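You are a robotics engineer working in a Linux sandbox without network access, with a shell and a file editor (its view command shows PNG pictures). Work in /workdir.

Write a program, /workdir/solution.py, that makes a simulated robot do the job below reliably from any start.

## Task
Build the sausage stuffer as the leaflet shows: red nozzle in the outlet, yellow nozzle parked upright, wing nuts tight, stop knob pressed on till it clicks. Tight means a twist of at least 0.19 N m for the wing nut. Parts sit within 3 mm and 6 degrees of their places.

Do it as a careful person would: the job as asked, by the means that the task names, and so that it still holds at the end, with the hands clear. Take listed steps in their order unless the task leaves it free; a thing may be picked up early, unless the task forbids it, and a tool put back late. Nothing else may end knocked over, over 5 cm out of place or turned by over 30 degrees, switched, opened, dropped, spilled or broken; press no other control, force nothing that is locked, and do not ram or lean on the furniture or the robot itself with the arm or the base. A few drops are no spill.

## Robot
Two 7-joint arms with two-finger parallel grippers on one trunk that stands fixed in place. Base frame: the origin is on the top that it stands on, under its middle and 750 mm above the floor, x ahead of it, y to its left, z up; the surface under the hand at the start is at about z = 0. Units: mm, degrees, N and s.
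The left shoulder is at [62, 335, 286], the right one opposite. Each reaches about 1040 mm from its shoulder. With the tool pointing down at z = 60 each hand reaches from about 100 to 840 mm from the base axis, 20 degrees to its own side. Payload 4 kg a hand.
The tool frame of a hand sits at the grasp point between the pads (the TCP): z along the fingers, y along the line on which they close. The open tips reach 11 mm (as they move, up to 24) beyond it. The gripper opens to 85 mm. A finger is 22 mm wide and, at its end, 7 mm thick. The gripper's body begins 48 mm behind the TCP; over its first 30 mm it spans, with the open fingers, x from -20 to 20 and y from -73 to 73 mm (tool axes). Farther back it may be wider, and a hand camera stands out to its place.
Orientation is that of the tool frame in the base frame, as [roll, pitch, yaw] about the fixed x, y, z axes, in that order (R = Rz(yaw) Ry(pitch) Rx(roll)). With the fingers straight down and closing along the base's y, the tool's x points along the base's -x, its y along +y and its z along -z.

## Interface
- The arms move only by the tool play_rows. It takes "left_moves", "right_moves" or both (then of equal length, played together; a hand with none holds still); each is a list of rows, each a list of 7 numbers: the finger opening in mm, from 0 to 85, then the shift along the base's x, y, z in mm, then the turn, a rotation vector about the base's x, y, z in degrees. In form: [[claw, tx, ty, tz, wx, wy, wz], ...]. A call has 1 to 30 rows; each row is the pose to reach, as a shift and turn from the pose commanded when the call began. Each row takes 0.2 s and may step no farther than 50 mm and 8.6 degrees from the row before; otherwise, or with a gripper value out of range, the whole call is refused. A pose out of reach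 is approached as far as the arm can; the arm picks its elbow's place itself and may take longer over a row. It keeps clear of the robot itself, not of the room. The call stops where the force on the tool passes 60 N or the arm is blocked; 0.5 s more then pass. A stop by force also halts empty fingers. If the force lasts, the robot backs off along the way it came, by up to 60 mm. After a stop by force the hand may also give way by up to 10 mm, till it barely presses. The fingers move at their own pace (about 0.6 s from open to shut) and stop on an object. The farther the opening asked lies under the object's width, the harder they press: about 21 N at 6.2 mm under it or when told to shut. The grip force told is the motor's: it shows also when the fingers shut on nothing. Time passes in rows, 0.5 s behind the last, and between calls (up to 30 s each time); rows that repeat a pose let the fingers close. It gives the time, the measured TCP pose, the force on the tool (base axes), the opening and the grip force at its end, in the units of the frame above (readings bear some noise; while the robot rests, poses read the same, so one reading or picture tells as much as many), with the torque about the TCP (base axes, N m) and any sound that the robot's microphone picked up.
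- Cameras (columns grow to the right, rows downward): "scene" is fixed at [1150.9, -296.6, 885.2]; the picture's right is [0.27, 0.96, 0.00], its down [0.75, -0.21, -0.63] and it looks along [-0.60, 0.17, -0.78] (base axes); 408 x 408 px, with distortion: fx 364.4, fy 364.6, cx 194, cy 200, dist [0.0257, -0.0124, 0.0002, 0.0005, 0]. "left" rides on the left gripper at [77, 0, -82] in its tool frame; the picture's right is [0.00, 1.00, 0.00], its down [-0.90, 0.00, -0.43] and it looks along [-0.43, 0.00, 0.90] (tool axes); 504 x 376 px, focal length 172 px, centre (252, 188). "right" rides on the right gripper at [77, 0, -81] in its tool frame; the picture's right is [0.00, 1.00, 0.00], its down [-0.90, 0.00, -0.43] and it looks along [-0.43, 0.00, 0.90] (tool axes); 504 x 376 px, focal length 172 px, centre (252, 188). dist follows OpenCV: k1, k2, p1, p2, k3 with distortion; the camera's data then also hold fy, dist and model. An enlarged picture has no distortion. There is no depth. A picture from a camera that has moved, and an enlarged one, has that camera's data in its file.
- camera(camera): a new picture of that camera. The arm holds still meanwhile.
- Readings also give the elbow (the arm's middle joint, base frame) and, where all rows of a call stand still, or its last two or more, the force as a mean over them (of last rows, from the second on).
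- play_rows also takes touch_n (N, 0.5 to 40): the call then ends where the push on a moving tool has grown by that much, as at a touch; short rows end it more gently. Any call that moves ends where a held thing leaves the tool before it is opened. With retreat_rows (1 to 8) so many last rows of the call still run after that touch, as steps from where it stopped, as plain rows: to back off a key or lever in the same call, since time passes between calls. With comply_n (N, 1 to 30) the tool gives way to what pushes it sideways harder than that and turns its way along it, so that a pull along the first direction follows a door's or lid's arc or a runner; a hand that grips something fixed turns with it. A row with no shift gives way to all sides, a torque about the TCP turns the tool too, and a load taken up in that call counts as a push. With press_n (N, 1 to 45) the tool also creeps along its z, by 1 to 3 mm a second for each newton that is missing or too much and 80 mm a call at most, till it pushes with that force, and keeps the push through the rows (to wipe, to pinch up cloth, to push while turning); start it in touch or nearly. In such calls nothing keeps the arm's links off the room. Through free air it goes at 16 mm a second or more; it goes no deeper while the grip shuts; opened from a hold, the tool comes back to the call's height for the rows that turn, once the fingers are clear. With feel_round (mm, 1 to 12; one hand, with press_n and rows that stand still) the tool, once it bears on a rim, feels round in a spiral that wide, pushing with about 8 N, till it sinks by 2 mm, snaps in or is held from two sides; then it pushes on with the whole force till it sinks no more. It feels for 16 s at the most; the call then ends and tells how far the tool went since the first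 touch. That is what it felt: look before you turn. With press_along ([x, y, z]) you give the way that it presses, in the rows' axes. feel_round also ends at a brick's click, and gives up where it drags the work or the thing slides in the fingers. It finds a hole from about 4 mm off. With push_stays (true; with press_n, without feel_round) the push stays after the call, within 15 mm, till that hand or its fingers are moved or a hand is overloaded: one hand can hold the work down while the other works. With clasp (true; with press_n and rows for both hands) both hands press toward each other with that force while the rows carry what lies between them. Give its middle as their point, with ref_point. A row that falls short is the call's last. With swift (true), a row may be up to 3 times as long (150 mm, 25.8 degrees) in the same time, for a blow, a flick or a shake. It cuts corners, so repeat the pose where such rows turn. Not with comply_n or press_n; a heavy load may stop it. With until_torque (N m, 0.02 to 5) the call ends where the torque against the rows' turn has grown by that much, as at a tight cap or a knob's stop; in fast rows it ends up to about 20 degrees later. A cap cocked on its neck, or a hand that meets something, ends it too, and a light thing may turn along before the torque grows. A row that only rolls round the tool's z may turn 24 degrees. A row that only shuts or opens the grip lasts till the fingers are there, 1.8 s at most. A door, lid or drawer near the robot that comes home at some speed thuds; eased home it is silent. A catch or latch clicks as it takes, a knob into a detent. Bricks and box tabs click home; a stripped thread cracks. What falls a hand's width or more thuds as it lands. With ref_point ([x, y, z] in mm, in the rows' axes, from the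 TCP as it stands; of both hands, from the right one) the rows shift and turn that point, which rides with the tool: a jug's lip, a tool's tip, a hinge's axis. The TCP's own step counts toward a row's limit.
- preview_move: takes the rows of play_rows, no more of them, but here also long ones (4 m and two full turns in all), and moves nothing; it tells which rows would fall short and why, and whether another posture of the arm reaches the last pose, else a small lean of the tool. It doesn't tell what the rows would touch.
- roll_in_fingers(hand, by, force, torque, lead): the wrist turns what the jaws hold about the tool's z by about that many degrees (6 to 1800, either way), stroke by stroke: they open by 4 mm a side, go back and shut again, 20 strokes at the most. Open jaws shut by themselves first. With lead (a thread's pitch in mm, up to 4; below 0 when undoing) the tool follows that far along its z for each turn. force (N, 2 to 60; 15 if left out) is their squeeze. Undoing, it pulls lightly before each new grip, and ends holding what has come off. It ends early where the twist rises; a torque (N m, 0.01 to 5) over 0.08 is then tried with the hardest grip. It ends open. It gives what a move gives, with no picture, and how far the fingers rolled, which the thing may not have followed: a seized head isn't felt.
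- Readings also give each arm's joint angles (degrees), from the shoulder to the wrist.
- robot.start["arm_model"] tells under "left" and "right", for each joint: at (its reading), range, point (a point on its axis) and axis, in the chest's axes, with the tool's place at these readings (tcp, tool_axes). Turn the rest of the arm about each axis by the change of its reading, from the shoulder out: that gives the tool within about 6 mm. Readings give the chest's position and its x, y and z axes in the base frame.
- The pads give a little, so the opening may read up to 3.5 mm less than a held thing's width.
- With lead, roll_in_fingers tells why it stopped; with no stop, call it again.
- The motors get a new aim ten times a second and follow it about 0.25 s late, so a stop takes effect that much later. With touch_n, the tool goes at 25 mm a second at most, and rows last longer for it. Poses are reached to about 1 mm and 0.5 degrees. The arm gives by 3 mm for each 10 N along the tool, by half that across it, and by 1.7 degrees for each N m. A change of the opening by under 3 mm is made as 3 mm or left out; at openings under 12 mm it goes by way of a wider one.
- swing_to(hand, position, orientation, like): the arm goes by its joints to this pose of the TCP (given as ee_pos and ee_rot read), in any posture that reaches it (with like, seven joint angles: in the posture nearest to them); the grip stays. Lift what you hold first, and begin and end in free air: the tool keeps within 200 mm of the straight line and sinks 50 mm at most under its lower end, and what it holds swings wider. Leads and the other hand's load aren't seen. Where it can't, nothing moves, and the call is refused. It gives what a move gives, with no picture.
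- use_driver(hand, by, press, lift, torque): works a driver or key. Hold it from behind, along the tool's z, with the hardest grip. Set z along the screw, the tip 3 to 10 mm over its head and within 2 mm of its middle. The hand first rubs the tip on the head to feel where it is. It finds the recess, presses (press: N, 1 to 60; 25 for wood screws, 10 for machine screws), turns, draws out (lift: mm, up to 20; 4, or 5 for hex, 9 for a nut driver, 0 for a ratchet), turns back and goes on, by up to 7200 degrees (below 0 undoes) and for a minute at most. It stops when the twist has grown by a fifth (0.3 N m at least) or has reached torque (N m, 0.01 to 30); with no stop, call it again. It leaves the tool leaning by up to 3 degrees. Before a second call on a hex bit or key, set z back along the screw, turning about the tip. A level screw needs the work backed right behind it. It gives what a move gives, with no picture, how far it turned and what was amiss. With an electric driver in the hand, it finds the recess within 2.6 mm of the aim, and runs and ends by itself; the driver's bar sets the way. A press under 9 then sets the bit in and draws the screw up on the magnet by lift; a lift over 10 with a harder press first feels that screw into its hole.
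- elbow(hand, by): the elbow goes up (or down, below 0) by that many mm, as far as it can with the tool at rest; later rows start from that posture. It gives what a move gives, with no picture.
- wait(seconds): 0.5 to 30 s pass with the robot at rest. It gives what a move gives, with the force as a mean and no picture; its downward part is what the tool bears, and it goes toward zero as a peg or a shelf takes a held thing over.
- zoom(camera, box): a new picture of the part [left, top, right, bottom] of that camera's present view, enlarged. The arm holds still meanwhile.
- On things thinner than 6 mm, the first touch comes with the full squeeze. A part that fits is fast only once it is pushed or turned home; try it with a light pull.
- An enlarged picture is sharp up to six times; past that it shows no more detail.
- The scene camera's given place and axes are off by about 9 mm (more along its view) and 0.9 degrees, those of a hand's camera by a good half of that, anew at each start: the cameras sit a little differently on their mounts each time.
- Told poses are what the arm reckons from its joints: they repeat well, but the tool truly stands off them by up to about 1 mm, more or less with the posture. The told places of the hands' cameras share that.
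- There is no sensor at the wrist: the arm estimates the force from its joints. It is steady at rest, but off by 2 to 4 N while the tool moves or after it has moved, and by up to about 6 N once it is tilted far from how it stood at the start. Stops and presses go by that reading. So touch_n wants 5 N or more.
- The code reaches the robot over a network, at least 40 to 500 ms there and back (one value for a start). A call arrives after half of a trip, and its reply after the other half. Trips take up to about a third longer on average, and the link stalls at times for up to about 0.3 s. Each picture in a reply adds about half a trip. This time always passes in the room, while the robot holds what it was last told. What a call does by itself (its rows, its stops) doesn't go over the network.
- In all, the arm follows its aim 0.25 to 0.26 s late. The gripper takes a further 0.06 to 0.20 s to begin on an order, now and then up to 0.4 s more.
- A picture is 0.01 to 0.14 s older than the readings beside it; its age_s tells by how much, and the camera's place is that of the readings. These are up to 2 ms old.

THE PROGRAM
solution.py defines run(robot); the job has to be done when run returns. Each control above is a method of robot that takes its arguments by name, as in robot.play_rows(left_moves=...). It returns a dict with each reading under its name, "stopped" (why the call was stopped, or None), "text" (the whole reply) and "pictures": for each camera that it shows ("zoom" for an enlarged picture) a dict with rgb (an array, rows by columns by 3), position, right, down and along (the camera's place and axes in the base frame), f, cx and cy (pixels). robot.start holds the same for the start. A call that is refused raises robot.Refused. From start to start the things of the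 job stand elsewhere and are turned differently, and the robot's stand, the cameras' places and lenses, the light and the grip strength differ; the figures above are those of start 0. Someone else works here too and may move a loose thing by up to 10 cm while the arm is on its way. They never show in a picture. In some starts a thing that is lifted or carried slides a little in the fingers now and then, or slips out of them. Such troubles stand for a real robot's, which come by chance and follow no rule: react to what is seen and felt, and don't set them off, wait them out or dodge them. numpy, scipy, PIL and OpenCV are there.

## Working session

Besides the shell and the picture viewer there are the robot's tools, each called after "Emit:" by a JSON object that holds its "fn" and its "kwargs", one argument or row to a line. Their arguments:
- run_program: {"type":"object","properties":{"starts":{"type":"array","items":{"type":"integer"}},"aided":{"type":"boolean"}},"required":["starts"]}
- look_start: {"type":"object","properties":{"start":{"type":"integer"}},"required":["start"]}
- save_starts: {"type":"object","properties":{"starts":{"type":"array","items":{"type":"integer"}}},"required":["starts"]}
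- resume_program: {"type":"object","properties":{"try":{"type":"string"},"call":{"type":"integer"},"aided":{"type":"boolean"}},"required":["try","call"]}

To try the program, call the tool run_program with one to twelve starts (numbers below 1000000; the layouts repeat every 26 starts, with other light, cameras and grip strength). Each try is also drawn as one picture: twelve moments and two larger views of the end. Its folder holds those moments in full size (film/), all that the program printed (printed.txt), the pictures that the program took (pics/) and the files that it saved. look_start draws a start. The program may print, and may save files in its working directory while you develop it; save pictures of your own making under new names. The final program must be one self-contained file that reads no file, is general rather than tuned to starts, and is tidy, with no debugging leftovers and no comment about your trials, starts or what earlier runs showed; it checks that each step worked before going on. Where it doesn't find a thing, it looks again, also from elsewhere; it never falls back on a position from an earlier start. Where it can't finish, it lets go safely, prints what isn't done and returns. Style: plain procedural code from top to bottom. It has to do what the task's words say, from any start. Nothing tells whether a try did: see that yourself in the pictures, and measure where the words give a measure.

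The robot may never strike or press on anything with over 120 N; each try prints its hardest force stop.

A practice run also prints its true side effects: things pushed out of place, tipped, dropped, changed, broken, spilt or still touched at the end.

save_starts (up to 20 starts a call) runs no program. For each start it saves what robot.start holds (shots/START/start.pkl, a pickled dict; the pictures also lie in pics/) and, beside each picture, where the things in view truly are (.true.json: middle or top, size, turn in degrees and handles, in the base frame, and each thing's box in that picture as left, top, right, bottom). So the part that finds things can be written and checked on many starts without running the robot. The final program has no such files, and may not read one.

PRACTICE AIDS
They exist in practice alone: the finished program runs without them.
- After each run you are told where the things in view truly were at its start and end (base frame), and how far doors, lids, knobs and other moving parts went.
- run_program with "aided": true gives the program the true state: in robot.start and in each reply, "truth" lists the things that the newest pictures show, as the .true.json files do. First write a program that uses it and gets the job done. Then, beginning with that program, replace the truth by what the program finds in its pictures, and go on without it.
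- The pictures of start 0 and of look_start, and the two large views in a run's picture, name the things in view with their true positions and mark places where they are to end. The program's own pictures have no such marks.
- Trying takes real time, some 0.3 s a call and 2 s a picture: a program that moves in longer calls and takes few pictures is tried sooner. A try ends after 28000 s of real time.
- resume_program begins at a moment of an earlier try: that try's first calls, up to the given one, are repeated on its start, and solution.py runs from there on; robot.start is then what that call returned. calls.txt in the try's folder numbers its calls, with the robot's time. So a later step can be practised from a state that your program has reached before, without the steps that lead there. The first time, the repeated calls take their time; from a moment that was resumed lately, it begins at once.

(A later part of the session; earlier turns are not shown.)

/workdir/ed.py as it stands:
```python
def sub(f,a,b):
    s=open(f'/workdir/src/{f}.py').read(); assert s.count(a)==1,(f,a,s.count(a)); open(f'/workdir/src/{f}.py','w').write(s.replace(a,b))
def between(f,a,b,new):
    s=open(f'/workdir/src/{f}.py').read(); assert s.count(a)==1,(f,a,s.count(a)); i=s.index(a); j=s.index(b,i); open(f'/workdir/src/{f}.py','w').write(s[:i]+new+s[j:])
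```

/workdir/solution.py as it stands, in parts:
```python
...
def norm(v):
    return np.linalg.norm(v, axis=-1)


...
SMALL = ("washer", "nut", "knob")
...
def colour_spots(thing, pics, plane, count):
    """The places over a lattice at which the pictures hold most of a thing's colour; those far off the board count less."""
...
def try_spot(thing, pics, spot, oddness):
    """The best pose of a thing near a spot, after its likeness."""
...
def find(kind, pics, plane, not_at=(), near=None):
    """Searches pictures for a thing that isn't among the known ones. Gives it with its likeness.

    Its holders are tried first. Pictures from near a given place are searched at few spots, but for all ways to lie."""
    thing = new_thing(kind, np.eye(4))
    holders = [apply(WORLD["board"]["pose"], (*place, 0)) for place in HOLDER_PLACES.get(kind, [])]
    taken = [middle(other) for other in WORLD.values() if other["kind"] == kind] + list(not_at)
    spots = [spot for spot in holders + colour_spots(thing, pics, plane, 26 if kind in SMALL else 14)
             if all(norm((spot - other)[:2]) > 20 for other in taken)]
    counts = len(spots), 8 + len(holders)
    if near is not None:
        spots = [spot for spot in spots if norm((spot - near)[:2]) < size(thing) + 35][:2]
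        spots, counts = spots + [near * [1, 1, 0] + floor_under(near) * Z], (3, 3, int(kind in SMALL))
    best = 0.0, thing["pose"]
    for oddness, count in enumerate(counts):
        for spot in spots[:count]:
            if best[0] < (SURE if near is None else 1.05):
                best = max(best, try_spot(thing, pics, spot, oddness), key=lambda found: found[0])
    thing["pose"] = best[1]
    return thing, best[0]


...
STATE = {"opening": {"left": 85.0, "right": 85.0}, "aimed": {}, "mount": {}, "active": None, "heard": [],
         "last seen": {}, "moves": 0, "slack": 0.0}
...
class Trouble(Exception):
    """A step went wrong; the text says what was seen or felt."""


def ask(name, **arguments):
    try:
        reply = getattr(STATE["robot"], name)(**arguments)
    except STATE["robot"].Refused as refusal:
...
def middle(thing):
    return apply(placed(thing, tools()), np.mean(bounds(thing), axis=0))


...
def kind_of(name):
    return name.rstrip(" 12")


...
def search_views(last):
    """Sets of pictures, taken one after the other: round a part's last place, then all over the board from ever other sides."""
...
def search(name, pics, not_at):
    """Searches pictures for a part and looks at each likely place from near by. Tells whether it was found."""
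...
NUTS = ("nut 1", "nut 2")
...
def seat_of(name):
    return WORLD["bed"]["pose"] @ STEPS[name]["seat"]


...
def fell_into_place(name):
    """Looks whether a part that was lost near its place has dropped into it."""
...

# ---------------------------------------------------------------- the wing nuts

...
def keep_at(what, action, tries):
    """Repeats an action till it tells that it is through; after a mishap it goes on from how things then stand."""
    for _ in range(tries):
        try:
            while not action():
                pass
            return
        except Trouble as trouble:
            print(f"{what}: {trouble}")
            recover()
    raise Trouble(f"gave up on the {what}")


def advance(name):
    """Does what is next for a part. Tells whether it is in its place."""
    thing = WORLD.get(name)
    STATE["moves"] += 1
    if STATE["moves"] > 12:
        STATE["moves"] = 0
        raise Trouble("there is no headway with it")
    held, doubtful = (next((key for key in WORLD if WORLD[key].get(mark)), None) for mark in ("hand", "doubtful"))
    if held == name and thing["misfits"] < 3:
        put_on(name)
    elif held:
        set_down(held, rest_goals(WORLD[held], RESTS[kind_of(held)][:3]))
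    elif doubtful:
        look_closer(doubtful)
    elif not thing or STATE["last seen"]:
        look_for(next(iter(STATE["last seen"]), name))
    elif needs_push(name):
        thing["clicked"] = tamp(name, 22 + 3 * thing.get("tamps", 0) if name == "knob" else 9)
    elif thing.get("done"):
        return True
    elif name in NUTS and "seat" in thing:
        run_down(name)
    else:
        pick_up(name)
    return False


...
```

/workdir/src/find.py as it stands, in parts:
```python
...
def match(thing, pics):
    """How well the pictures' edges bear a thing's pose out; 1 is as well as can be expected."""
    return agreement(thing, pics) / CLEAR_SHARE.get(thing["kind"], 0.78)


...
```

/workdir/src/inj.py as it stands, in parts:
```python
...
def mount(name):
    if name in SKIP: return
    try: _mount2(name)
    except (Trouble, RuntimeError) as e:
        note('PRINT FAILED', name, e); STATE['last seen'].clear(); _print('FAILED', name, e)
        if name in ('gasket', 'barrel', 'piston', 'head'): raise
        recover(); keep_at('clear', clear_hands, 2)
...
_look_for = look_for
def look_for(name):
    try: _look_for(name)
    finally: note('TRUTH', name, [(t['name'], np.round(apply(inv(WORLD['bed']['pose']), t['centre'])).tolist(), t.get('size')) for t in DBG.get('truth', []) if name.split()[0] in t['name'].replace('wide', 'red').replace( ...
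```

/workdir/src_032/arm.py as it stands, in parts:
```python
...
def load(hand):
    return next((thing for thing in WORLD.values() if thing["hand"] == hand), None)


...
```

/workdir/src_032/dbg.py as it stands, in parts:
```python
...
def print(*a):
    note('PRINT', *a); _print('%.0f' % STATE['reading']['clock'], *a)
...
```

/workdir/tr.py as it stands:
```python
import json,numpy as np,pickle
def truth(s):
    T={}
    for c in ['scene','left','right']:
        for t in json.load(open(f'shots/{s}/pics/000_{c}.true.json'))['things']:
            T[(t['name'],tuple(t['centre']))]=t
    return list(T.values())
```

```bash
cd /workdir; for s in 312 315 321 331; do echo == $s; grep -E "DROP|PRINT|closer|found|TRUTH|in place|set down|take" runs/034_start$s/notes.txt | tail -n +15 | sed 's/  */ /g' | cut -c1-170; done
```

```text
== 312
[61 134s] take barrel right cost 1.37 span 80 lean 0.39
[68 149s] DROP barrel at [-195.81 14.57 81.2 ]
[69 153s] PRINT barrel: it slipped out of the fingers
[75 162s] found barrel 0.94 [-279.25 47.34 0.01 0.26 0.3 -139.73]
[79 175s] closer barrel 0.24 [-198.23 51.78 7.5 13.81 9.68 -117.8 ]
[79 175s] found barrel 0.94 [-279.25 47.34 0.01 0.26 0.3 -139.73]
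[83 193s] closer barrel 0.21 [-201.2 53.83 9.67 14.37 8.99 -108.88]
[83 193s] found barrel 0.94 [-279.25 47.34 0.01 0.26 0.3 -139.73]
[87 212s] closer barrel 0.21 [-204.81 52.55 7.08 11.67 9.3 -109.78]
[91 230s] in place? barrel 0.16 0.10 [ 1.01 0.26 51.25 0.52 0.13 0. ]
[113 258s] found barrel 1.00 [-209.93 16.25 -0.64 -0.31 -0.34 -135.01]
[117 269s] closer barrel 1.03 [-209.84 16.93 -0.74 0.08 -0.14 -134.31]
[117 269s] TRUTH barrel [('barrel gasket', [-1.0, 0.0, 52.0], [86.0, 86.0, 6.0]), ('stuffer barrel', [-210.0, 17.0, 59.0], [80.0, 80.0, 120.0])]
[117 269s] take barrel right cost 1.38 span 80 lean 0.12
[138 302s] take piston right cost 2.84 span 11.80 lean 15.05
[164 345s] take head right cost 0.86 span 42 lean 0.39
[187 393s] take washer 1 right cost 2.58 span 23 lean 0.06
[194 408s] DROP washer 1 at [-120.66 -158.42 194.42]
[195 411s] PRINT washer 1: it slipped out of the fingers
[201 419s] found washer 1 1.12 [-137.98 -115.36 -0.1 0.02 0. -130.09]
[205 429s] closer washer 1 1.14 [-138.27 -114.9 -0.51 -0.08 -0.25 -142.59]
[205 429s] TRUTH washer 1 [('thick washer', [-138.0, -115.0, 1.0], [23.0, 23.0, 4.0]), ('thick washer', [-70.0, -169.0, 9.0], [23.0, 23.0, 4.0])]
[205 429s] take washer 1 right cost 6.53 span 23 lean 0.21
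[225 462s] take nut 1 left cost 5.79 span 4 lean 20.09
[232 484s] DROP nut 1 at [ 77.7 -169.51 25.75]
[233 487s] PRINT nut 1: it slipped out of the fingers
[240 499s] found nut 1 1.12 [ 77.88 -170.91 -0.14 -0.09 -0.57 -24.51]
[244 508s] closer nut 1 1.25 [ 76.99 -170.59 -0.97 -0.24 0.12 -23.68]
[244 508s] TRUTH nut 1 [('wing nut', [77.0, -170.0, 10.0], [18.0, 38.0, 21.0]), ('wing nut', [98.0, -239.0, -2.0], [18.0, 38.0, 21.0])]
[244 508s] take nut 1 left cost 5.34 span 4 lean 19.73
[257 539s] set down nut 1 [343.19 83.78 -0.67 -0.28 -0.19 74.79] [343.25 83.75 3.02 0.01 -0.01 75. ] tilt 0.00 lean 19.91
[259 542s] take nut 1 right cost 2.86 span 18 lean 0.32
[277 587s] take knob right cost 2.35 span 26 lean 14.53
[285 607s] DROP knob at [ 25.34 -123.63 61.99]
[286 609s] PRINT knob: it slipped out of the fingers
[292 619s] found knob 0.94 [ 26.03 -123.91 -0.06 0.64 0.66 -144.86]
[296 626s] closer knob 1.04 [ 25.63 -123.78 -0.9 0.22 -0.04 -134.86]
[296 626s] TRUTH knob [('stop knob', [25.0, -124.0, 13.0], [26.0, 26.0, 27.0])]
[296 626s] take knob right cost 2.37 span 26 lean 15.00
[316 672s] take crank right cost 7.63 span 26 lean 1.63
[348 728s] take red nozzle right cost 1.30 span 21.60 lean 0.65
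[358 753s] DROP red nozzle at [136.15 -21.85 159.99]
[359 758s] PRINT red nozzle: it slipped out of the fingers
[365 769s] found red nozzle 0.98 [139.35 39.97 16.64 122.08 -15.23 117.54]
[369 779s] closer red nozzle 1.08 [138.63 40.36 17.2 123.44 -15.25 116.4 ]
[369 779s] TRUTH red nozzle [('wide nozzle', [194.0, 27.0, 14.0], [33.0, 33.0, 115.0])]
[369 779s] take red nozzle right cost 1.61 span 21.60 lean 3.36
[390 824s] take fork right cost 2.20 span 26 lean 16.58
[401 847s] DROP fork at [ 104.83 -155.27 57.34]
[402 850s] PRINT fork: it slipped out of the fingers
[408 859s] found fork 1.14 [ 259.38 -201.8 -9.61 27.49 -91.04 22.48]
[413 885s] closer fork 1.45 [ 256.44 -201.06 3.78 44.42 -88.41 6.23]
[413 885s] TRUTH fork [('nozzle fork', [227.0, -219.0, -1.0], [4.0, 48.0, 70.0])]
[413 885s] take yellow nozzle right cost 1.80 span 13 lean 0.15
[422 931s] DROP yellow nozzle at [287.88 -54.18 28.99]
[423 935s] PRINT fork: it slipped out of the fingers
[430 952s] found yellow nozzle 1.10 [ 286.73 -59.32 -0.45 -0.2 -0.5 -134.68]
[435 968s] closer yellow nozzle 1.07 [ 286.38 -58.58 -1.09 -0.11 0.01 -126.37]
[435 968s] TRUTH yellow nozzle [('thin nozzle', [286.0, -58.0, 57.0], [33.0, 33.0, 115.0])]
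[435 968s] PRINT fork: no grip on the fork is free
[441 1008s] closer fork 1.45 [ 257.03 -202.5 5.3 44.08 -89.3 5.84]
[441 1008s] take fork left cost 36.21 span 48 lean 24.14
[454 1058s] set down fork [ 354.66 49.77 17.29 -34.24 -100.72 -58.87] [ 354.91 49.53 21.41 -34.15 -100.72 -59.08] tilt 99.52 lean 24.79
[456 1062s] take fork left cost 35.85 span 48 lean 24.01
[458 1088s] PRINT fork: it is not where it was seen
[463 1096s] found fork 1.27 [359.1 51.22 1.39 -45.5 -81.66 -46.03]
[469 1128s] closer fork 1.41 [360.07 50.05 1.7 -45.07 -81.94 -45.19]
[469 1128s] TRUTH fork [('nozzle fork', [340.0, 81.0, 1.0], [4.0, 48.0, 70.0])]
[469 1128s] take fork left cost 15.18 span 26 lean 30.30
[484 1167s] set down fork [ 11.86 -173.34 -1.4 0.28 -0.09 105.22] [ 12.3 -173.34 2.97 0.01 -0.01 105.13] tilt 0.00 lean 60.18
[486 1170s] take fork right cost 3.86 span 26 lean 15.23
[489 1183s] PRINT fork: it is not where it was seen
[490 1185s] PRINT fork: there is no headway with it
[495 1193s] found fork 1.37 [ 10.15 -175.61 -1.33 83.39 -58.48 82.5 ]
[500 1222s] closer fork 1.39 [ 10.02 -175.42 -1.16 82.94 -58.25 83.43]
[500 1222s] TRUTH fork [('nozzle fork', [21.0, -208.0, 1.0], [4.0, 48.0, 70.0])]
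[500 1222s] take fork left cost 12.46 span 26 lean 44.37
[523 1273s] take yellow nozzle right cost 1.00 span 13 lean 0.09
== 315
[47 121s] closer nut 2 1.27 [-272.82 -18.66 -0.49 0.27 0.19 -136.51]
[47 121s] take gasket right cost 3.59 span 7 lean 0.66
[67 159s] take barrel right cost 1.38 span 80 lean 0.66
[90 197s] take piston right cost 0.48 span 11.80 lean 0.26
[114 241s] take head right cost 0.93 span 42 lean 0.20
[135 288s] take washer 1 left cost 3.17 span 23 lean 0.01
[143 311s] DROP washer 1 at [ -75.04 -148.09 288.11]
[144 316s] PRINT washer 1: it slipped out of the fingers
[150 325s] found washer 1 1.07 [ -78.56 -80.83 -0.14 0. 0. -127.52]
[154 333s] closer washer 1 1.08 [ -78.73 -80.66 -0.22 -0.35 -0.06 -145.02]
[154 333s] TRUTH washer 1 [('thick washer', [-78.0, -81.0, 2.0], [23.0, 23.0, 4.0]), ('thick washer', [-69.0, -170.0, 10.0], [23.0, 23.0, 4.0])]
[154 333s] take washer 1 left cost 7.90 span 23 lean 0.28
[175 375s] take nut 1 right cost 2.94 span 18 lean 0.30
[183 400s] DROP nut 1 at [251.44 -88.65 62.02]
[184 404s] PRINT nut 1: it slipped out of the fingers
[191 420s] found nut 1 1.13 [251.04 -89.84 -0.11 -0.1 -0.54 -17.5 ]
[196 435s] closer nut 1 1.31 [250.81 -89.94 -0.29 -0.16 0.59 -17.66]
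[196 435s] TRUTH nut 1 [('wing nut', [-273.0, -19.0, 11.0], [18.0, 38.0, 21.0]), ('wing nut', [251.0, -90.0, 11.0], [18.0, 38.0, 21.0])]
[196 435s] take nut 1 right cost 2.73 span 18 lean 0.62
[218 483s] take knob right cost 3.11 span 26 lean 15.34
[225 502s] DROP knob at [-283.6 -112.67 195.63]
[226 506s] PRINT knob: it slipped out of the fingers
[232 515s] found knob 0.47 [-210.47 -117.81 11.99 -2.05 -80.82 -2.47]
[236 540s] closer knob 0.44 [-209.84 -160.46 8.18 53.83 -57.54 75.88]
[236 540s] found knob 0.34 [-211.64 -148.95 13.45 0.26 -88.66 0.35]
[260 596s] found knob 0.59 [ -66.89 -167.47 -0.15 -0.03 -0.24 -132.98]
[265 636s] closer knob 0.37 [ -64.93 -175.19 2.73 5.57 13.52 -56.48]
[265 636s] found knob 0.40 [ 181.35 -157.89 0.02 0.24 0. -136.98]
[265 636s] TRUTH knob [('stop knob', [-755.0, -369.0, -750.0], [26.0, 26.0, 27.0])]
[265 636s] PRINT FAILED knob dev: long search
[267 672s] take crank left cost 8.18 span 26 lean 16.09
[275 690s] DROP crank at [-195.52 -173.94 130.53]
[276 694s] PRINT crank: it slipped out of the fingers
[282 703s] found crank 0.91 [-194.9 -182.06 11.18 -70.97 -70.09 67.1 ]
[288 730s] closer crank 0.91 [-194.5 -181.9 11.55 -70.62 -69.53 67.67]
[288 730s] TRUTH crank [('stuffer crank', [-238.0, -146.0, 12.0], [89.0, 26.0, 96.0])]
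[288 730s] take crank left cost 8.64 span 26 lean 13.69
[319 795s] take red nozzle right cost 1.93 span 21.60 lean 15.01
[328 824s] DROP red nozzle at [236.67 -88.93 340.18]
[329 828s] PRINT red nozzle: it slipped out of the fingers
[338 849s] found red nozzle 0.97 [ 228.9 -87.8 16.36 -129.34 -0.63 -124.62]
[344 867s] closer red nozzle 0.98 [ 228.62 -87.82 17.46 -130.46 -0.41 -123.64]
[344 867s] TRUTH red nozzle [('wide nozzle', [286.0, -88.0, 15.0], [33.0, 33.0, 115.0])]
[344 867s] take red nozzle right cost 1.76 span 21.60 lean 3.09
[366 918s] take fork right cost 4.10 span 26 lean 13.22
[374 933s] DROP fork at [ 102.5 -112.23 129.51]
[375 937s] PRINT fork: it slipped out of the fingers
[382 955s] found fork 0.53 [ 215. -276.78 -10. 3.55 -90.72 5.22]
[386 990s] closer fork 0.17 [ 189.48 -329.07 -11.99 -126.15 5.46 -128.2 ]
[386 990s] found fork 0.45 [ 77.54 -278.99 -9.24 126.21 -2.43 124.89]
[390 1027s] closer fork 0.21 [ 214.7 -282.19 -9.66 2.36 -91.26 -2.1 ]
[390 1027s] found fork 0.38 [ 108.94 -156.13 0.02 0.02 -0.3 8.22]
[395 1072s] in place? fork 0.21 0.01 [92.75 0.74 29.31 0.47 -0.65 0.53]
[421 1111s] found fork 0.58 [ 361.47 -257.97 -8.92 -13.09 15.77 89.06]
[426 1154s] closer fork 0.13 [ 317.29 -263.18 -12.47 12.53 12.55 -93.2 ]
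[426 1154s] found fork 0.47 [ 110.27 -164.79 0.25 -0.15 -0.92 2.93]
[430 1192s] closer fork 0.17 [ 96.47 -167.49 2.22 -11.2 10.26 92.54]
[430 1192s] found fork 0.47 [ 313.45 -258.51 -9.49 -13.66 15.7 89.77]
[434 1230s] closer fork 0.14 [ 375.66 -280.91 -11.17 2.19 -88.31 -4.39]
[434 1230s] TRUTH fork [('nozzle fork', [725.0, -337.0, -760.0], [4.0, 48.0, 70.0])]
[434 1230s] PRINT FAILED fork dev: long search
[436 1249s] take yellow nozzle right cost 0.83 span 13 lean 0.17
[447 1275s] DROP yellow nozzle at [ 71.96 -59.89 52.86]
[448 1279s] PRINT yellow nozzle: it slipped out of the fingers
[456 1299s] found yellow nozzle 1.02 [ 71.28 -60.74 11.52 -0.58 0.11 -134.35]
[460 1311s] closer yellow nozzle 0.95 [ 71.07 -58.78 11.6 -0.11 0.66 -135.97]
[460 1311s] TRUTH yellow nozzle [('thin nozzle', [72.0, -60.0, 72.0], [33.0, 33.0, 115.0])]
[460 1311s] take yellow nozzle right cost 1.27 span 13 lean 0.53
== 321
[62 120s] take barrel right cost 1.38 span 80 lean 0.28
[68 131s] DROP barrel at [-135.22 10.94 29.67]
[69 135s] PRINT barrel: it slipped out of the fingers
[75 143s] found barrel 1.04 [-135.58 10.52 -0.89 -0.25 -0.42 -139.46]
[79 153s] closer barrel 0.99 [-135.28 11.41 -0.9 -0.02 0.13 -136.76]
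[79 153s] TRUTH barrel [('barrel gasket', [-1.0, -1.0, 52.0], [86.0, 86.0, 6.0]), ('stuffer barrel', [-135.0, 12.0, 59.0], [80.0, 80.0, 120.0])]
[79 153s] take barrel right cost 1.38 span 80 lean 0.11
[99 180s] take piston right cost 0.37 span 11.80 lean 0.22
[125 216s] take head right cost 0.88 span 42 lean 0.35
[134 236s] DROP head at [217.52 14.51 244.01]
[135 240s] PRINT head: it slipped out of the fingers
[141 247s] found head 0.64 [137.99 -18.7 53.38 149.36 -19.79 -9.52]
[145 283s] closer head 0.53 [ 140.16 -18.64 52.91 58.81 -135.03 17.63]
[145 283s] TRUTH head [('gear head', [149.0, -37.0, 27.0], [132.0, 158.0, 52.0])]
[145 283s] PRINT head: no grip on the head is free
[150 321s] closer head 0.75 [139.02 -17.76 53.72 148.05 -20.72 -12.84]
[150 321s] PRINT head: no grip on the head is free
[155 359s] closer head 0.53 [138.86 -17.61 54.32 148.43 -20.23 -11.3 ]
[155 359s] PRINT head: no grip on the head is free
[160 397s] closer head 0.51 [140.53 -18.71 53.99 139.13 -53.39 -16.7 ]
[160 397s] PRINT head: no grip on the head is free
[165 434s] closer head 0.76 [138.8 -17.44 53.7 147.98 -20.27 -12.77]
[165 434s] PRINT head: no grip on the head is free
[166 465s] PRINT head: there is no headway with it
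[171 473s] closer head 0.88 [140.11 -18.77 53.34 147.55 -24.21 -25.87]
[171 473s] PRINT head: no grip on the head is free
[172 484s] PRINT FAILED head gave up on the head
[172 484s] PRINT Stopped: gave up on the head. Not done: head, washer 1, washer 2, nut 1, nut 2, tightening, knob, crank, red nozzle, fork, yellow nozzle.
== 331
[50 129s] DROP gasket at [-301.55 -38.42 237.55]
[51 134s] PRINT gasket: it slipped out of the fingers
[57 144s] found gasket 1.23 [-291.44 -20.99 -0.03 -0.23 -0.09 -143.71]
[61 156s] closer gasket 1.23 [-291.19 -20.18 -0.6 -0.1 0.22 -147.83]
[61 156s] TRUTH gasket [('barrel gasket', [-291.0, -20.0, 2.0], [86.0, 86.0, 6.0])]
[61 156s] take gasket right cost 4.01 span 7 lean 0.18
[82 200s] take barrel right cost 2.66 span 80 lean 14.96
[90 219s] DROP barrel at [-334.85 -121.71 200.94]
[91 224s] PRINT barrel: it slipped out of the fingers
[97 234s] found barrel 0.26 [-37.15 34.57 53.6 72.03 -70.52 68.97]
[121 285s] found barrel 0.35 [ 307.4 251.15 -12.05 0.08 -0.04 -134.85]
[121 285s] TRUTH barrel [('barrel gasket', [0.0, -0.0, 52.0], [86.0, 86.0, 6.0]), ('stuffer barrel', [247.0, -347.0, -723.0], [80.0, 80.0, 120.0])]
[121 285s] PRINT FAILED barrel dev: long search
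```

```bash
cd /workdir && for s in 318 324 327 334; do echo == $s; grep -E "DROP|TRUTH" runs/034_start$s/notes.txt | sed 's/  */ /g' | sed -E "s/\(('[a-z ]*'), (\[[^]]*\]), \[[^]]*\]\)/\2/g" | paste - - | cut -c1-190; done; python3 - <<'EOF'
import pickle,re,numpy as np,glob
for d in sorted(glob.glob('/workdir/runs/032_start*'))[:5]:
    L=open(d+'/notes.txt').read().splitlines(); log=pickle.load(open(d+'/log.pkl','rb')); out=[]
    for i,l in enumerate(L):
        m=re.match(r'\[(\d+) \d+s\] take (barrel|piston|head|crank) (\w+)',l)
        if m:
            w=next((x for x in L[i:] if '] width' in x)); c=int(re.match(r'\[(\d+)',w).group(1)); h=m.group(3)
            out.append('%s %.1f->%.1f'%(m.group(2),log[c-1][2][h+'_wrist_force'][2],log[c][2][h+'_wrist_force'][2]))
    print(out)
EOF
ls runs/034_start321/o_01[4-7]*
```

```text
== 318
[86 197s] DROP piston at [-353.93 60.94 59.49]	[97 219s] TRUTH piston [[-356.0, 60.0, 91.0]]
[129 287s] DROP head at [291.26 -2.32 222.27]	[140 315s] TRUTH head [[263.0, 4.0, 25.0]]
[177 396s] DROP washer 1 at [-111.95 -128.07 256.51]	[188 421s] TRUTH washer 1 [[-112.0, -132.0, 1.0], [-71.0, -169.0, 9.0]]
[252 586s] DROP knob at [ -36.12 -118.32 93.71]	[263 608s] TRUTH knob [[-39.0, -117.0, 13.0]]
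[319 743s] DROP red nozzle at [136.18 -21.95 85.18]	[330 770s] TRUTH red nozzle [[209.0, 24.0, 13.0]]
[378 881s] DROP yellow nozzle at [ 56.2 -162.2 67.31]	[389 908s] TRUTH yellow nozzle [[57.0, -165.0, 57.0]]
== 324
[123 259s] DROP head at [223.42 7.6 239.63]	[134 284s] TRUTH head [[198.0, 12.0, 26.0]]
[168 347s] DROP washer 1 at [ -70.72 -135.31 288.06]	[179 367s] TRUTH washer 1 [[-74.0, -142.0, 1.0], [-69.0, -170.0, 9.0]]
[207 421s] DROP nut 1 at [-111.71 -13.69 109.37]	[218 443s] TRUTH nut 1 [[229.0, -223.0, 2.0], [-115.0, -13.0, 10.0]]
[271 560s] DROP knob at [-125.88 14.51 222.24]	[283 585s] TRUTH knob [[-122.0, 16.0, 13.0]]
[313 650s] DROP crank at [-164.33 -115.01 217.67]	[325 678s] TRUTH crank [[-135.0, -59.0, 12.0]]
[365 760s] DROP red nozzle at [ 224.27 -110.47 85.37]	[381 805s] TRUTH red nozzle [[278.0, -87.0, 15.0]]
[436 911s] DROP yellow nozzle at [263.72 -58.23 49.2 ]	[449 974s] TRUTH yellow nozzle [[219.0, 7.0, 13.0]]
== 327
[72 167s] DROP barrel at [-0. -0. 92.]	[97 285s] TRUTH barrel [[1.0, -0.0, 52.0], [0.0, 1.0, 115.0]]
[164 391s] DROP washer 1 at [-123.33 -168.79 48.21]	[176 415s] TRUTH washer 1 [[-131.0, -153.0, 1.0], [-70.0, -170.0, 9.0]]
[222 517s] DROP knob at [-197.12 -8.61 221.83]	[233 537s] TRUTH knob [[-174.0, -8.0, 13.0]]
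[293 660s] DROP red nozzle at [113.91 -0.02 135. ]	[307 698s] TRUTH red nozzle [[169.0, 2.0, 15.0]]
== 334
[66 155s] DROP barrel at [-119.63 30.08 84.89]	[77 179s] TRUTH barrel [[-2.0, -0.0, 52.0], [-124.0, 31.0, 59.0]]
[148 323s] DROP washer 1 at [-124.65 -170.14 225.25]	[160 352s] TRUTH washer 1 [[-105.0, -204.0, 2.0], [-70.0, -170.0, 10.0]]
[232 536s] DROP knob at [ 159.77 -103.45 96.63]	[246 574s] TRUTH knob [[162.0, -106.0, 14.0]]
[301 692s] DROP red nozzle at [121.3 -7.35 85.03]	[312 718s] TRUTH red nozzle [[181.0, 7.0, 14.0]]
[348 795s] DROP fork at [ 101.87 -110.16 65.83]	[359 831s] TRUTH fork [[123.0, -39.0, 11.0]]
[392 919s] DROP yellow nozzle at [ 158.13 -204.85 55.28]	[404 949s] TRUTH yellow nozzle [[158.0, -205.0, 58.0]]
['barrel -1.4->-6.6', 'piston -1.8->-7.3', 'head -2.5->-8.3', 'crank 1.4->-2.9']
['barrel 1.3->-4.0', 'piston 1.5->-3.5', 'head 1.4->-4.0', 'crank 0.2->0.0', 'crank 0.2->0.0']
['barrel -0.1->-3.2', 'piston 0.8->-2.3', 'head 0.6->-4.3', 'crank 0.8->-0.2']
['barrel 2.6->-3.5', 'piston 1.5->-2.4', 'head 2.2->-4.4', 'crank 1.9->-1.0']
['barrel 0.9->-3.2', 'piston 1.0->-3.7', 'head 1.4->-6.2', 'crank 1.7->-1.6']
runs/034_start321/o_0141_0.jpg
runs/034_start321/o_0141_9.jpg
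runs/034_start321/o_0145_1.jpg
runs/034_start321/o_0145_2.jpg
runs/034_start321/o_0150_3.jpg
runs/034_start321/o_0150_4.jpg
runs/034_start321/o_0155_5.jpg
runs/034_start321/o_0155_6.jpg
runs/034_start321/o_0160_7.jpg
runs/034_start321/o_0160_8.jpg
runs/034_start321/o_0165_0.jpg
runs/034_start321/o_0165_9.jpg
runs/034_start321/o_0171_1.jpg
runs/034_start321/o_0171_2.jpg
```

```bash
cd /workdir
python3 - <<'EOF'
from ed import *
sub('find','''                best = max(best, try_spot(thing, pics, spot, oddness), key=lambda found: found[0])
''','''                sure, thing["pose"] = try_spot(thing, pics, spot, oddness)
                if sure > best[0] and free(middle(thing)):
                    best = sure, thing["pose"]
''')
sub('find','''    spots = [spot for spot in holders + colour_spots(thing, pics, plane, 26 if kind in SMALL else 14)
             if all(norm((spot - other)[:2]) > 20 for other in taken)]
''','''
    def free(point):
        return all(norm((point - other)[:2]) > 20 for other in taken)

    spots = list(filter(free, holders + colour_spots(thing, pics, plane, 26 if kind in SMALL else 14)))
''')
sub('arm','''    """A step went wrong; the text says what was seen or felt."""
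''','''    """A step went wrong; the text says what was seen or felt."""


class Hopeless(Exception):
    """The job can't be finished."""
''')
between('job','def look_for(name):','# ---------------------------------------------------------------- the wing nuts','''def look_for(name):
    """Looks for a part whose place is not known. Tells whether it was found."""
    last, not_at = STATE["last seen"].pop(name, None), []
    near_place = last is not None and name not in NUTS and norm((last - seat_of(name)[:3, 3])[:2]) < 110
    for k, pics in enumerate(search_views(last)):
        if search(name, pics, not_at) or (k == 0 and near_place and fell_into_place(name)):
            return True
    return False


''')
sub('job','''    elif not thing or STATE["last seen"]:
        look_for(next(iter(STATE["last seen"]), name))
''','''    elif STATE["last seen"]:
        look_for(next(iter(STATE["last seen"])))
    elif not thing:
        if not look_for(name):
            raise Hopeless(f"the {kind_of(name)} is nowhere to be seen")
''')
sub('job','''    raise Trouble(f"gave up on the {what}")''','''    raise Hopeless(f"gave up on the {what}")''')
sub('job','''    except Trouble as trouble:
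        print(f"Stopped''','''    except (Trouble, Hopeless) as trouble:
        print(f"Stopped''')
sub('job','''    except Trouble as trouble:
        print(f"The hands''','''    except (Trouble, Hopeless) as trouble:
        print(f"The hands''')
sub('inj','except (Trouble, RuntimeError) as e','except (Trouble, Hopeless, RuntimeError) as e')
sub('inj','    try: _look_for(name)','    try: return _look_for(name)')
EOF
cat build.py; python3 build.py "geo parts see find arm grip scene job"; wc solution.py; awk 'length>120' solution.py | wc -l; awk 'length>130' solution.py | wc -l
python3 - <<'EOF'
import re,ast
s=open('/workdir/solution.py').read(); t=ast.parse(s)
for n in t.body:
    names=[n.name] if isinstance(n,(ast.FunctionDef,ast.ClassDef)) else [x.id for tg in n.targets for x in ast.walk(tg) if isinstance(x,ast.Name)] if isinstance(n,ast.Assign) else []
    for m in names:
        c=len(re.findall(r'\b%s\b'%m,s))
        if c<2: print('unused',m)
print([n.name for n in t.body if isinstance(n,ast.FunctionDef) and not ast.get_docstring(n)])
EOF
python3 -m pyflakes solution.py 2>&1 | head; python3 -m pycodestyle --version; python3 -m black --version
```

```text
# python3 build.py "geo parts ..." [checkpoint.pkl ...]
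import sys,base64,zlib,pickle,os
s=''.join(open(f'/workdir/src/{f}.py').read() for f in sys.argv[1].split())
blobs={}
for f in sys.argv[2:]:
    raw=open(f,'rb').read(); n=pickle.loads(raw)[3]
    t=[float(l.split()[1]) for l in open(os.path.dirname(f)+'/calls.txt') if l.split()[0]==str(n)][0]
    blobs[t]=base64.b64encode(zlib.compress(raw)).decode(); print(f,'resume call',n,t)
if 'dbg' in sys.argv[1]: s+='\nBLOB=%r\n'%blobs
if 'dbg' not in sys.argv[1]: s=''.join(l for l in s.splitlines(True) if not l.rstrip().endswith('# dev'))
compile(s,'solution.py','exec'); open('/workdir/solution.py','w').write(s)
  2254  13749 103279 solution.py
50
7
unused force
unused run
['shift', 'turn', 'inv', 'apply', 'rotvec', 'norm', 'unit', 'heading', 'wrap', 'angle_between', 'about', 'lathe', 'tube', 'prism', 'box', 'body_distance', 'corners', 'hull_points', 'shape_edges', 'sample', 'inside', 'mirrored', 'nozzle', 'both_sides', 'pad_shape', 'skin', 'placed', 'bounds', 'size', 'aim', 'nudged', 'grid', 'ramp', 'likeness', 'lowest', 'board_plane', 'ask', 'tool', 'tools', 'width', 'force', 'load', 'as_picture', 'set_fingers', 'strain', 'spaced', 'parked', 'park', 'symmetries', 'middle', 'best_of', 'kind_of', 'wake', 'nearer_hand', 'view_pads', 'find_bed', 'forget', 'assembly', 'follow_bed', 'rod_steps', 'seat_of', 'way_of', 'grip_on', 'mount', 'run']
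python3.13: No module named pyflakes
python3.13: No module named pycodestyle
python3.13: No module named black
```

```bash
cd /workdir && for f in geo parts see find arm grip scene job; do awk -v f=$f 'length>120 && !/# dev$/ {print f":"NR": "$0}' src/$f.py; done; sed -n 1,80p sim.py
```

```text
geo:189:     return [np.concatenate(column) for column in zip(*(body_edges(body, eye, round_count, line_count) for body in shape))]
geo:254:     place = offsets[1:-1] + (offsets[1] - offsets[0]) * (left - right) / np.minimum(2 * (left - 2 * mid + right), -1e-9) * peak
geo:255:     weight = peak * mid ** 3 / (mid ** 3 + 0.03 ** 3) * (0.5 + np.minimum(mid, 0.25) * 2) * np.exp(-0.5 * (place / spread) ** 2)
parts:63:     "fork": [prism(mirrored([(13, 36), (13, 3), (15.5, 0), (21.5, 0), (24, 3), (24, 46), (13, 46), (13, 66), (10, 70)]), 4, UPRIGHT_PLATE, "brass")],
parts:81:             grid = np.stack(np.meshgrid(*(np.arange(lo + spacing / 2, hi, spacing) for lo, hi in zip(a.min(0), a.max(0)))))
parts:117:         prism([(s * (h + 10), tip - 41), (s * (h + 32), tip - 45), (s * outer, -72), (s * (outer - 8), -92), (s * 25, -92)],
see:177:         poses = [about(centre, turn(*axis * angle)) @ thing["pose"] for angle in np.linspace(-swing, swing, 2 * count + 1)]
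see:201:     world, _, _, lengths = visible_edges(pic, thing["shape"], placed(thing, pic["tools"]), screens_in(pic, [thing]), False)
find:155:     """The places over a lattice at which the pictures hold most of a thing's colour; those far off the board count less."""
find:169:         peaks = np.maximum(peaks, cv2.GaussianBlur(share, (0, 0), spread) - cv2.GaussianBlur(share, (0, 0), 2.2 * spread))
find:180:     """How a thing may be turned: in its usual way (oddness 0), in its other ways (1), or leaning on something anyhow (2)."""
find:193:         sets.append([resting(kind, turn(z=yaw) @ R, spot, height) for yaw in range(0, whole, 20 if kind in SMALL else 12)])
find:209:     tries = [scan(thing, views, poses, grid(reach, reach / 7), reach / 7) for poses in poses_at(thing["kind"], spot, oddness)]
find:214:             best = max(best, (likeness(thing, views) * (0.92 if oddness else 1), thing["pose"]), key=lambda found: found[0])
arm:69:     half = np.clip(radius * f / depth * np.hypot(1, norm(local[:2]) / depth), size[1] / 12, size[1] / 2) * size / size[1]
arm:256:             ways = straight(start, first), straight(first, A), swung(hand, A, B), straight(B, last), straight(last, goal)
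arm:346:     """A slow straight move that ends early where the push on the tool grows by push newtons. Tells whether it arrived."""
grip:17:     poses = [(tilt, frame @ turn(y=tilt) @ shift(z=bite - tip_reach(span)) @ flip) for tilt in tilts for flip in HALF_TURNS]
grip:18:     return [dict(pose=T, span=span, opening=min(span + spare, 85), cost=cost + abs(tilt) / 25 + 2 * (abs(tilt) > 65 and T[2, 0] < 0))
grip:31:         (0, 0, 10), apply(turn(z=roll), Y), apply(turn(z=roll), X), 26, 5.5, (0, 15, -15, 30, -30), 12, (roll % 180 > 0) / 3)]
grip:60:         for tilt, height, bite, cost in ((90, 7, 8.8, 0), (75, 8, 7.3, 2), (60, 10, 5.7, 5), (45, 12, 4.0, 8), (120, 19, 5.7, 4)):
grip:67:     """The pose of a nut that lay on its side, once fingers that shut across its wings have rolled it onto the lower one."""
grip:118:     """The cost of setting a thing down with a grip, coming from back, and the best of the (cost, pose) goals for that."""
grip:119:     costs = [pose_cost(hand, [shift(*back * s) @ T @ grip["pose"] for s in (0, 0.5, 1)], grip["span"] + 8, [thing], slack)
grip:139:     """Some (cost, place) where a thing can be set down on the board: within easy reach, and off the stuffer's own ways."""
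grip:156:     """The (cost, pose) goals that have a thing just over a free spot, turned in one of the ways and then to any side."""
scene:53:         travel(hand, raised(hand, shift(*bed["pose"][:3, 3]) @ pointing_down(heading(centre - SHOULDERS[hand]) + side), 345))
scene:76:     """Finds the parts in pictures of the whole board. A weak find of a small part counts only after all the clear ones."""
scene:83:                 WORLD[name] = dict(thing, doubtful=sure < 0.65 or (small and (sure < 0.8 or thing["pose"][2, 2] < 0.99)))
scene:97:         mine = [along for along in stops if nearer_hand(apply(WORLD["bed"]["pose"], [along, 0, 0])) == hand or hand == "right"]
scene:114:     """Sets of pictures, taken one after the other: round a part's last place, then all over the board from ever other sides."""
scene:121:     for twist, stops in ((0, (-360, -180, 0, 180, 360)), (55, (-430, -270, -90, 90, 270, 430)), (-55, (-400, -200, 0, 200, 400))):
scene:148:     """The hand and tool pose for a near view of a point, from off the stuffer and from elsewhere than earlier pictures."""
scene:156:             alike = sum(np.exp(-angle_between(T[:3, 0], (pic["pose"][:3, 3] - point) * [1, 1, 0]) / 40) for pic in earlier)
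scene:158:             options.append((cost + 5 * alike + far / 20 - T[:3, 0] @ outward + 0.7 * (hand != STATE["active"]), hand, T))
job:31: PUSHED_AT = {"knob": (0, 0, 28), "crank": (-4, 0, 30.2), "red nozzle": (0, 0, 115), "fork": (0, 0, 70), "yellow nozzle": (0, 0, 115)}
job:55:     return [(cost, shift(*way_of(name) * stop) @ seat_of(name) @ spin) for cost, spin in spins], way_of(name) * (first - stop)
job:87:     if not creep(hand, thing["pose"] @ grip["pose"], 4, 10) and norm((tool(hand) - thing["pose"] @ grip["pose"])[:3, 3]) > 3.5:
job:134:     """Sets a held part down on the board. If no goal can be reached, it is let go as upright as can be and tips to rest."""
job:163:     """Moves a part to a free spot and stands it up, or lays it so that this can be done next. Tells whether a grip was free."""
job:169:         handy = [(hand, grip) for hand in HANDS for grip in all_grips(thing) if best_put(hand, thing, grip, goals, 25 * Z)]
job:170:         goals = [(cost + 20 * (not any(best_pick(hand, dict(thing, pose=shift(z=-3.3) @ T), grip) for hand, grip in handy)), T)
job:187:     ends = [apply(shift(*(back + 22 * way_of(name)) * share) @ seat_of(name), skin(thing["kind"], 6)[0]) for share in (0, 0.5, 1)]
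job:189:     if gap < 8 or (gap < 90 and not any(best_put(hand, thing, grip, goals, back) for grip in GRIPS[thing["kind"]] for hand in HANDS)):
job:217:         offset = apply(bed, apply(target["seat"], apply(inv(STEPS[onto]["seat"]), focus)) - focus if onto in STEPS else [0, 0, 0]) - bed[:3, 3]
job:219:         T = (spun_like(T, placed(thing, tools())[:3, 0]) if looks and thing["kind"] in ROUND + ("nut",) else T) @ inv(thing["pose"])
job:222:         if looks and norm(np.cross(miss, way_of(name))) < 0.25 + 0.1 * looks and norm(rotvec(tool(hand) @ inv(T))) < 0.7:
job:329:     seat = min((seat_of(name) @ spin for spin in symmetries(thing["kind"])), key=lambda T: norm(rotvec(inv(T) @ thing["pose"])))
job:344:     return not thing.get("clicked") if name == "knob" else depth_of(name) > (1.5 if name == "crank" and "tamps" not in thing else 2.4)
job:351:     starts = [(0.04, spun_like(seat, last[:3, 0]) if thing["kind"] in ROUND + ("nut",) else seat, 3, 3), (0.0, last, 16, 3)]
# dry run of the control flow and the planner with a perfect robot and perfect sight
import os,sys; os.environ['SRC']='geo parts see find arm grip scene job'
from off import *
import off
from tr import truth
G=vars(off); VERB=int(os.environ.get('V',0))
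G['note']=lambda *a: VERB and print('   ',*[('%.2f'%x) if isinstance(x,float) else x for x in a]); G['shot']=lambda *a: None
G['inbed']=lambda T: p6(inv(WORLD['bed']['pose'])@T)
class Fake:
    class Refused(Exception): pass
    def __init__(s,start): s.start=start; s.T={h:toolof(start,h) for h in HANDS}; s.w={h:85.0 for h in HANDS}; s.clock=0; s.span=0; s.calls=0
    def reply(s,stopped=None,text=''):
        r=dict(text=text,stopped=stopped,clock=s.clock); s.calls+=1
        for h in HANDS:
            r[h+'_ee_pos']=s.T[h][:3,3].tolist(); r[h+'_ee_rot']=Rotation.from_matrix(s.T[h][:3,:3]).as_euler('xyz',degrees=True).tolist()
            r[h+'_width']=s.w[h]; r[h+'_wrist_force']=[0,0,0]; r[h+'_torque']=[0,0,0]; r[h+'_joint angles']=[0,20,0,90,0,90,0]
        return r
    def wait(s,seconds): s.clock+=seconds; return s.reply()
    def zoom(s,camera,box): s.clock+=1; return dict(text='',stopped=None,pictures=dict(zoom=s.start['pictures'][camera]))
    def swing_to(s,hand,position,orientation,like):
        T=shift(*position); T[:3,:3]=Rotation.from_euler('xyz',orientation,degrees=True).as_matrix(); s.T[hand]=T; s.clock+=5; return s.reply()
    def play_rows(s,**kw):
        h='left' if 'left_moves' in kw else 'right'; rows=kw[h+'_moves']; A=s.T[h]; prev=A; assert 1<=len(rows)<=30
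        s.clock+=1
        for i,r in enumerate(rows):
            T=shift(*r[1:4])@about(A[:3,3],turn(*r[4:]))@A; d=rotvec(inv(prev)@T); m=norm((T-prev)[:3,3]); s.clock+=.2
            assert m<=50 and (norm(d)<=8.6 or (norm(d)<=24 and norm(d[:2])<.01 and m<.01)),(m,d)
            if strain(h,T)>1.1 and s.clock>15: print('   STRAIN',h,strain(h,T),p6(T))
            assert 0<=r[0]<=85
            prev=s.T[h]=T; s.w[h]=r[0] if r[0]>0 else s.span
            if 'until_torque' in kw and depth_of(s.nut)<0.2 and i>=1: return s.reply('torque')
            if kw.get('touch_n',0)>20 and i>=1: return s.reply('touch','heard: snap')
        return s.reply()
def odd(t):
    k=KIND[t['name']]; tilt=t.get('tilt',0)
    if k in('nut','knob','barrel') and tilt>8:
        R={'nut':turn(x=tilt) if tilt<70 else LYING@turn(z=22),'knob':LYING,'barrel':turn(x=tilt)}[k]
        if tilt>70: t=dict(t,yaw=heading(WORLD['bed']['pose'][:3,1]*np.sign(apply(inv(WORLD['bed']['pose']),t['centre'])[1])))
        return resting(k,turn(z=t['yaw'])@R,t['centre'],floor_under(np.array(t['centre'])))
    return truepose(t)
def seed(s):
    n={}; TR=sorted(truth(s),key=lambda t:t['name'] not in('stuffer bed','stuffer board'))
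    for t in TR:
        k=KIND[t['name']]; n[k]=n.get(k,0)+1
        WORLD[k+(' %d'%n[k] if k in('nut','washer') else '')]=new_thing(k,odd(t))
        if 'bed' in WORLD and 'board' in WORLD and 'holders' not in WORLD:
            B=WORLD['bed']['pose']; B[2,3]=12; WORLD['bed']['seat']=np.eye(4); WORLD['board']['pose']=B.copy(); WORLD['holders']=new_thing('holders',B.copy())
def stub_way(name,pics): WORLD[name]['pose']=spun_like(seat_of(name),WORLD[name]['pose'][:3,0]) if name!='crank' else seat_of(name); return 1.0
G.update(in_view=lambda *a:1000,settle=lambda *a:1.0,settle_held=lambda *a:1.0,fit=lambda *a:None,match=lambda *a:1.0,narrow_down=lambda *a:None,fit_on_way=stub_way)
_take,_stroke,_tamp=take,stroke,tamp
def take2(name,plan):
    STATE['robot'].span=17 if name in NUTS and plan['grip']['span']>30 else plan['grip']['span']; T=plan['pick']@plan['grip']['pose']
    G.setdefault('SUM',[]).append('%s%s:%.1f/%d'%(name[:2],plan['hand'][0].upper(),plan['cost'],angle_between(T[:3,2],-Z))); return _take(name,plan)
def stroke2(name,step): STATE['robot'].nut=name; STATE['robot'].span=18; return _stroke(name,step)
G.update(take=take2,stroke=stroke2)
def closer(n):
    t=WORLD[n]; k=t['kind']; tilt=angle_between(t['pose'][:3,2],Z); G['SUM'].append('closer%.0f'%tilt); t['doubtful']=False; p=middle(t)
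    if k in SMALL and not 89<tilt<91: t['pose']=resting(k,turn(z=heading(t['pose'][:3,1])) if tilt<36 else turn(z=heading(-t['pose'][:3,2]))@LYING@turn(z=22),p,floor_under(p))
    return True
G['look_closer']=closer
def dry(s,change=None):
    reset(); STATE.update({'last seen':{}},opening={h:85.0 for h in HANDS},aimed={},active=None); G['SUM']=[]
    robot=Fake(pickle.load(open(f'/workdir/shots/{s}/start.pkl','rb'))); G['explore']=lambda: (seed(s),change and change()) and None; t=time.time()
    def nosearch(name): raise SystemExit('search for '+name)
    G['search']=nosearch
    try: run(robot)
    except SystemExit as e: print(e)
    print(s,'clock %.0f calls %d cpu %.0f'%(robot.clock,robot.calls,time.time()-t),' '.join(G['SUM']),flush=True)
if __name__=='__main__':
    for s in map(int,sys.argv[1:]): dry(s)
```

Emit:
{"fn": "save_starts", "kwargs": {
  "starts": [207,210,312]
}}

```text
shots/207: start.pkl, pics/000_scene.true.json, pics/000_right.true.json, pics/000_left.true.json
shots/210: start.pkl, pics/000_scene.true.json, pics/000_right.true.json, pics/000_left.true.json
shots/312: start.pkl, pics/000_scene.true.json, pics/000_right.true.json, pics/000_left.true.json
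```

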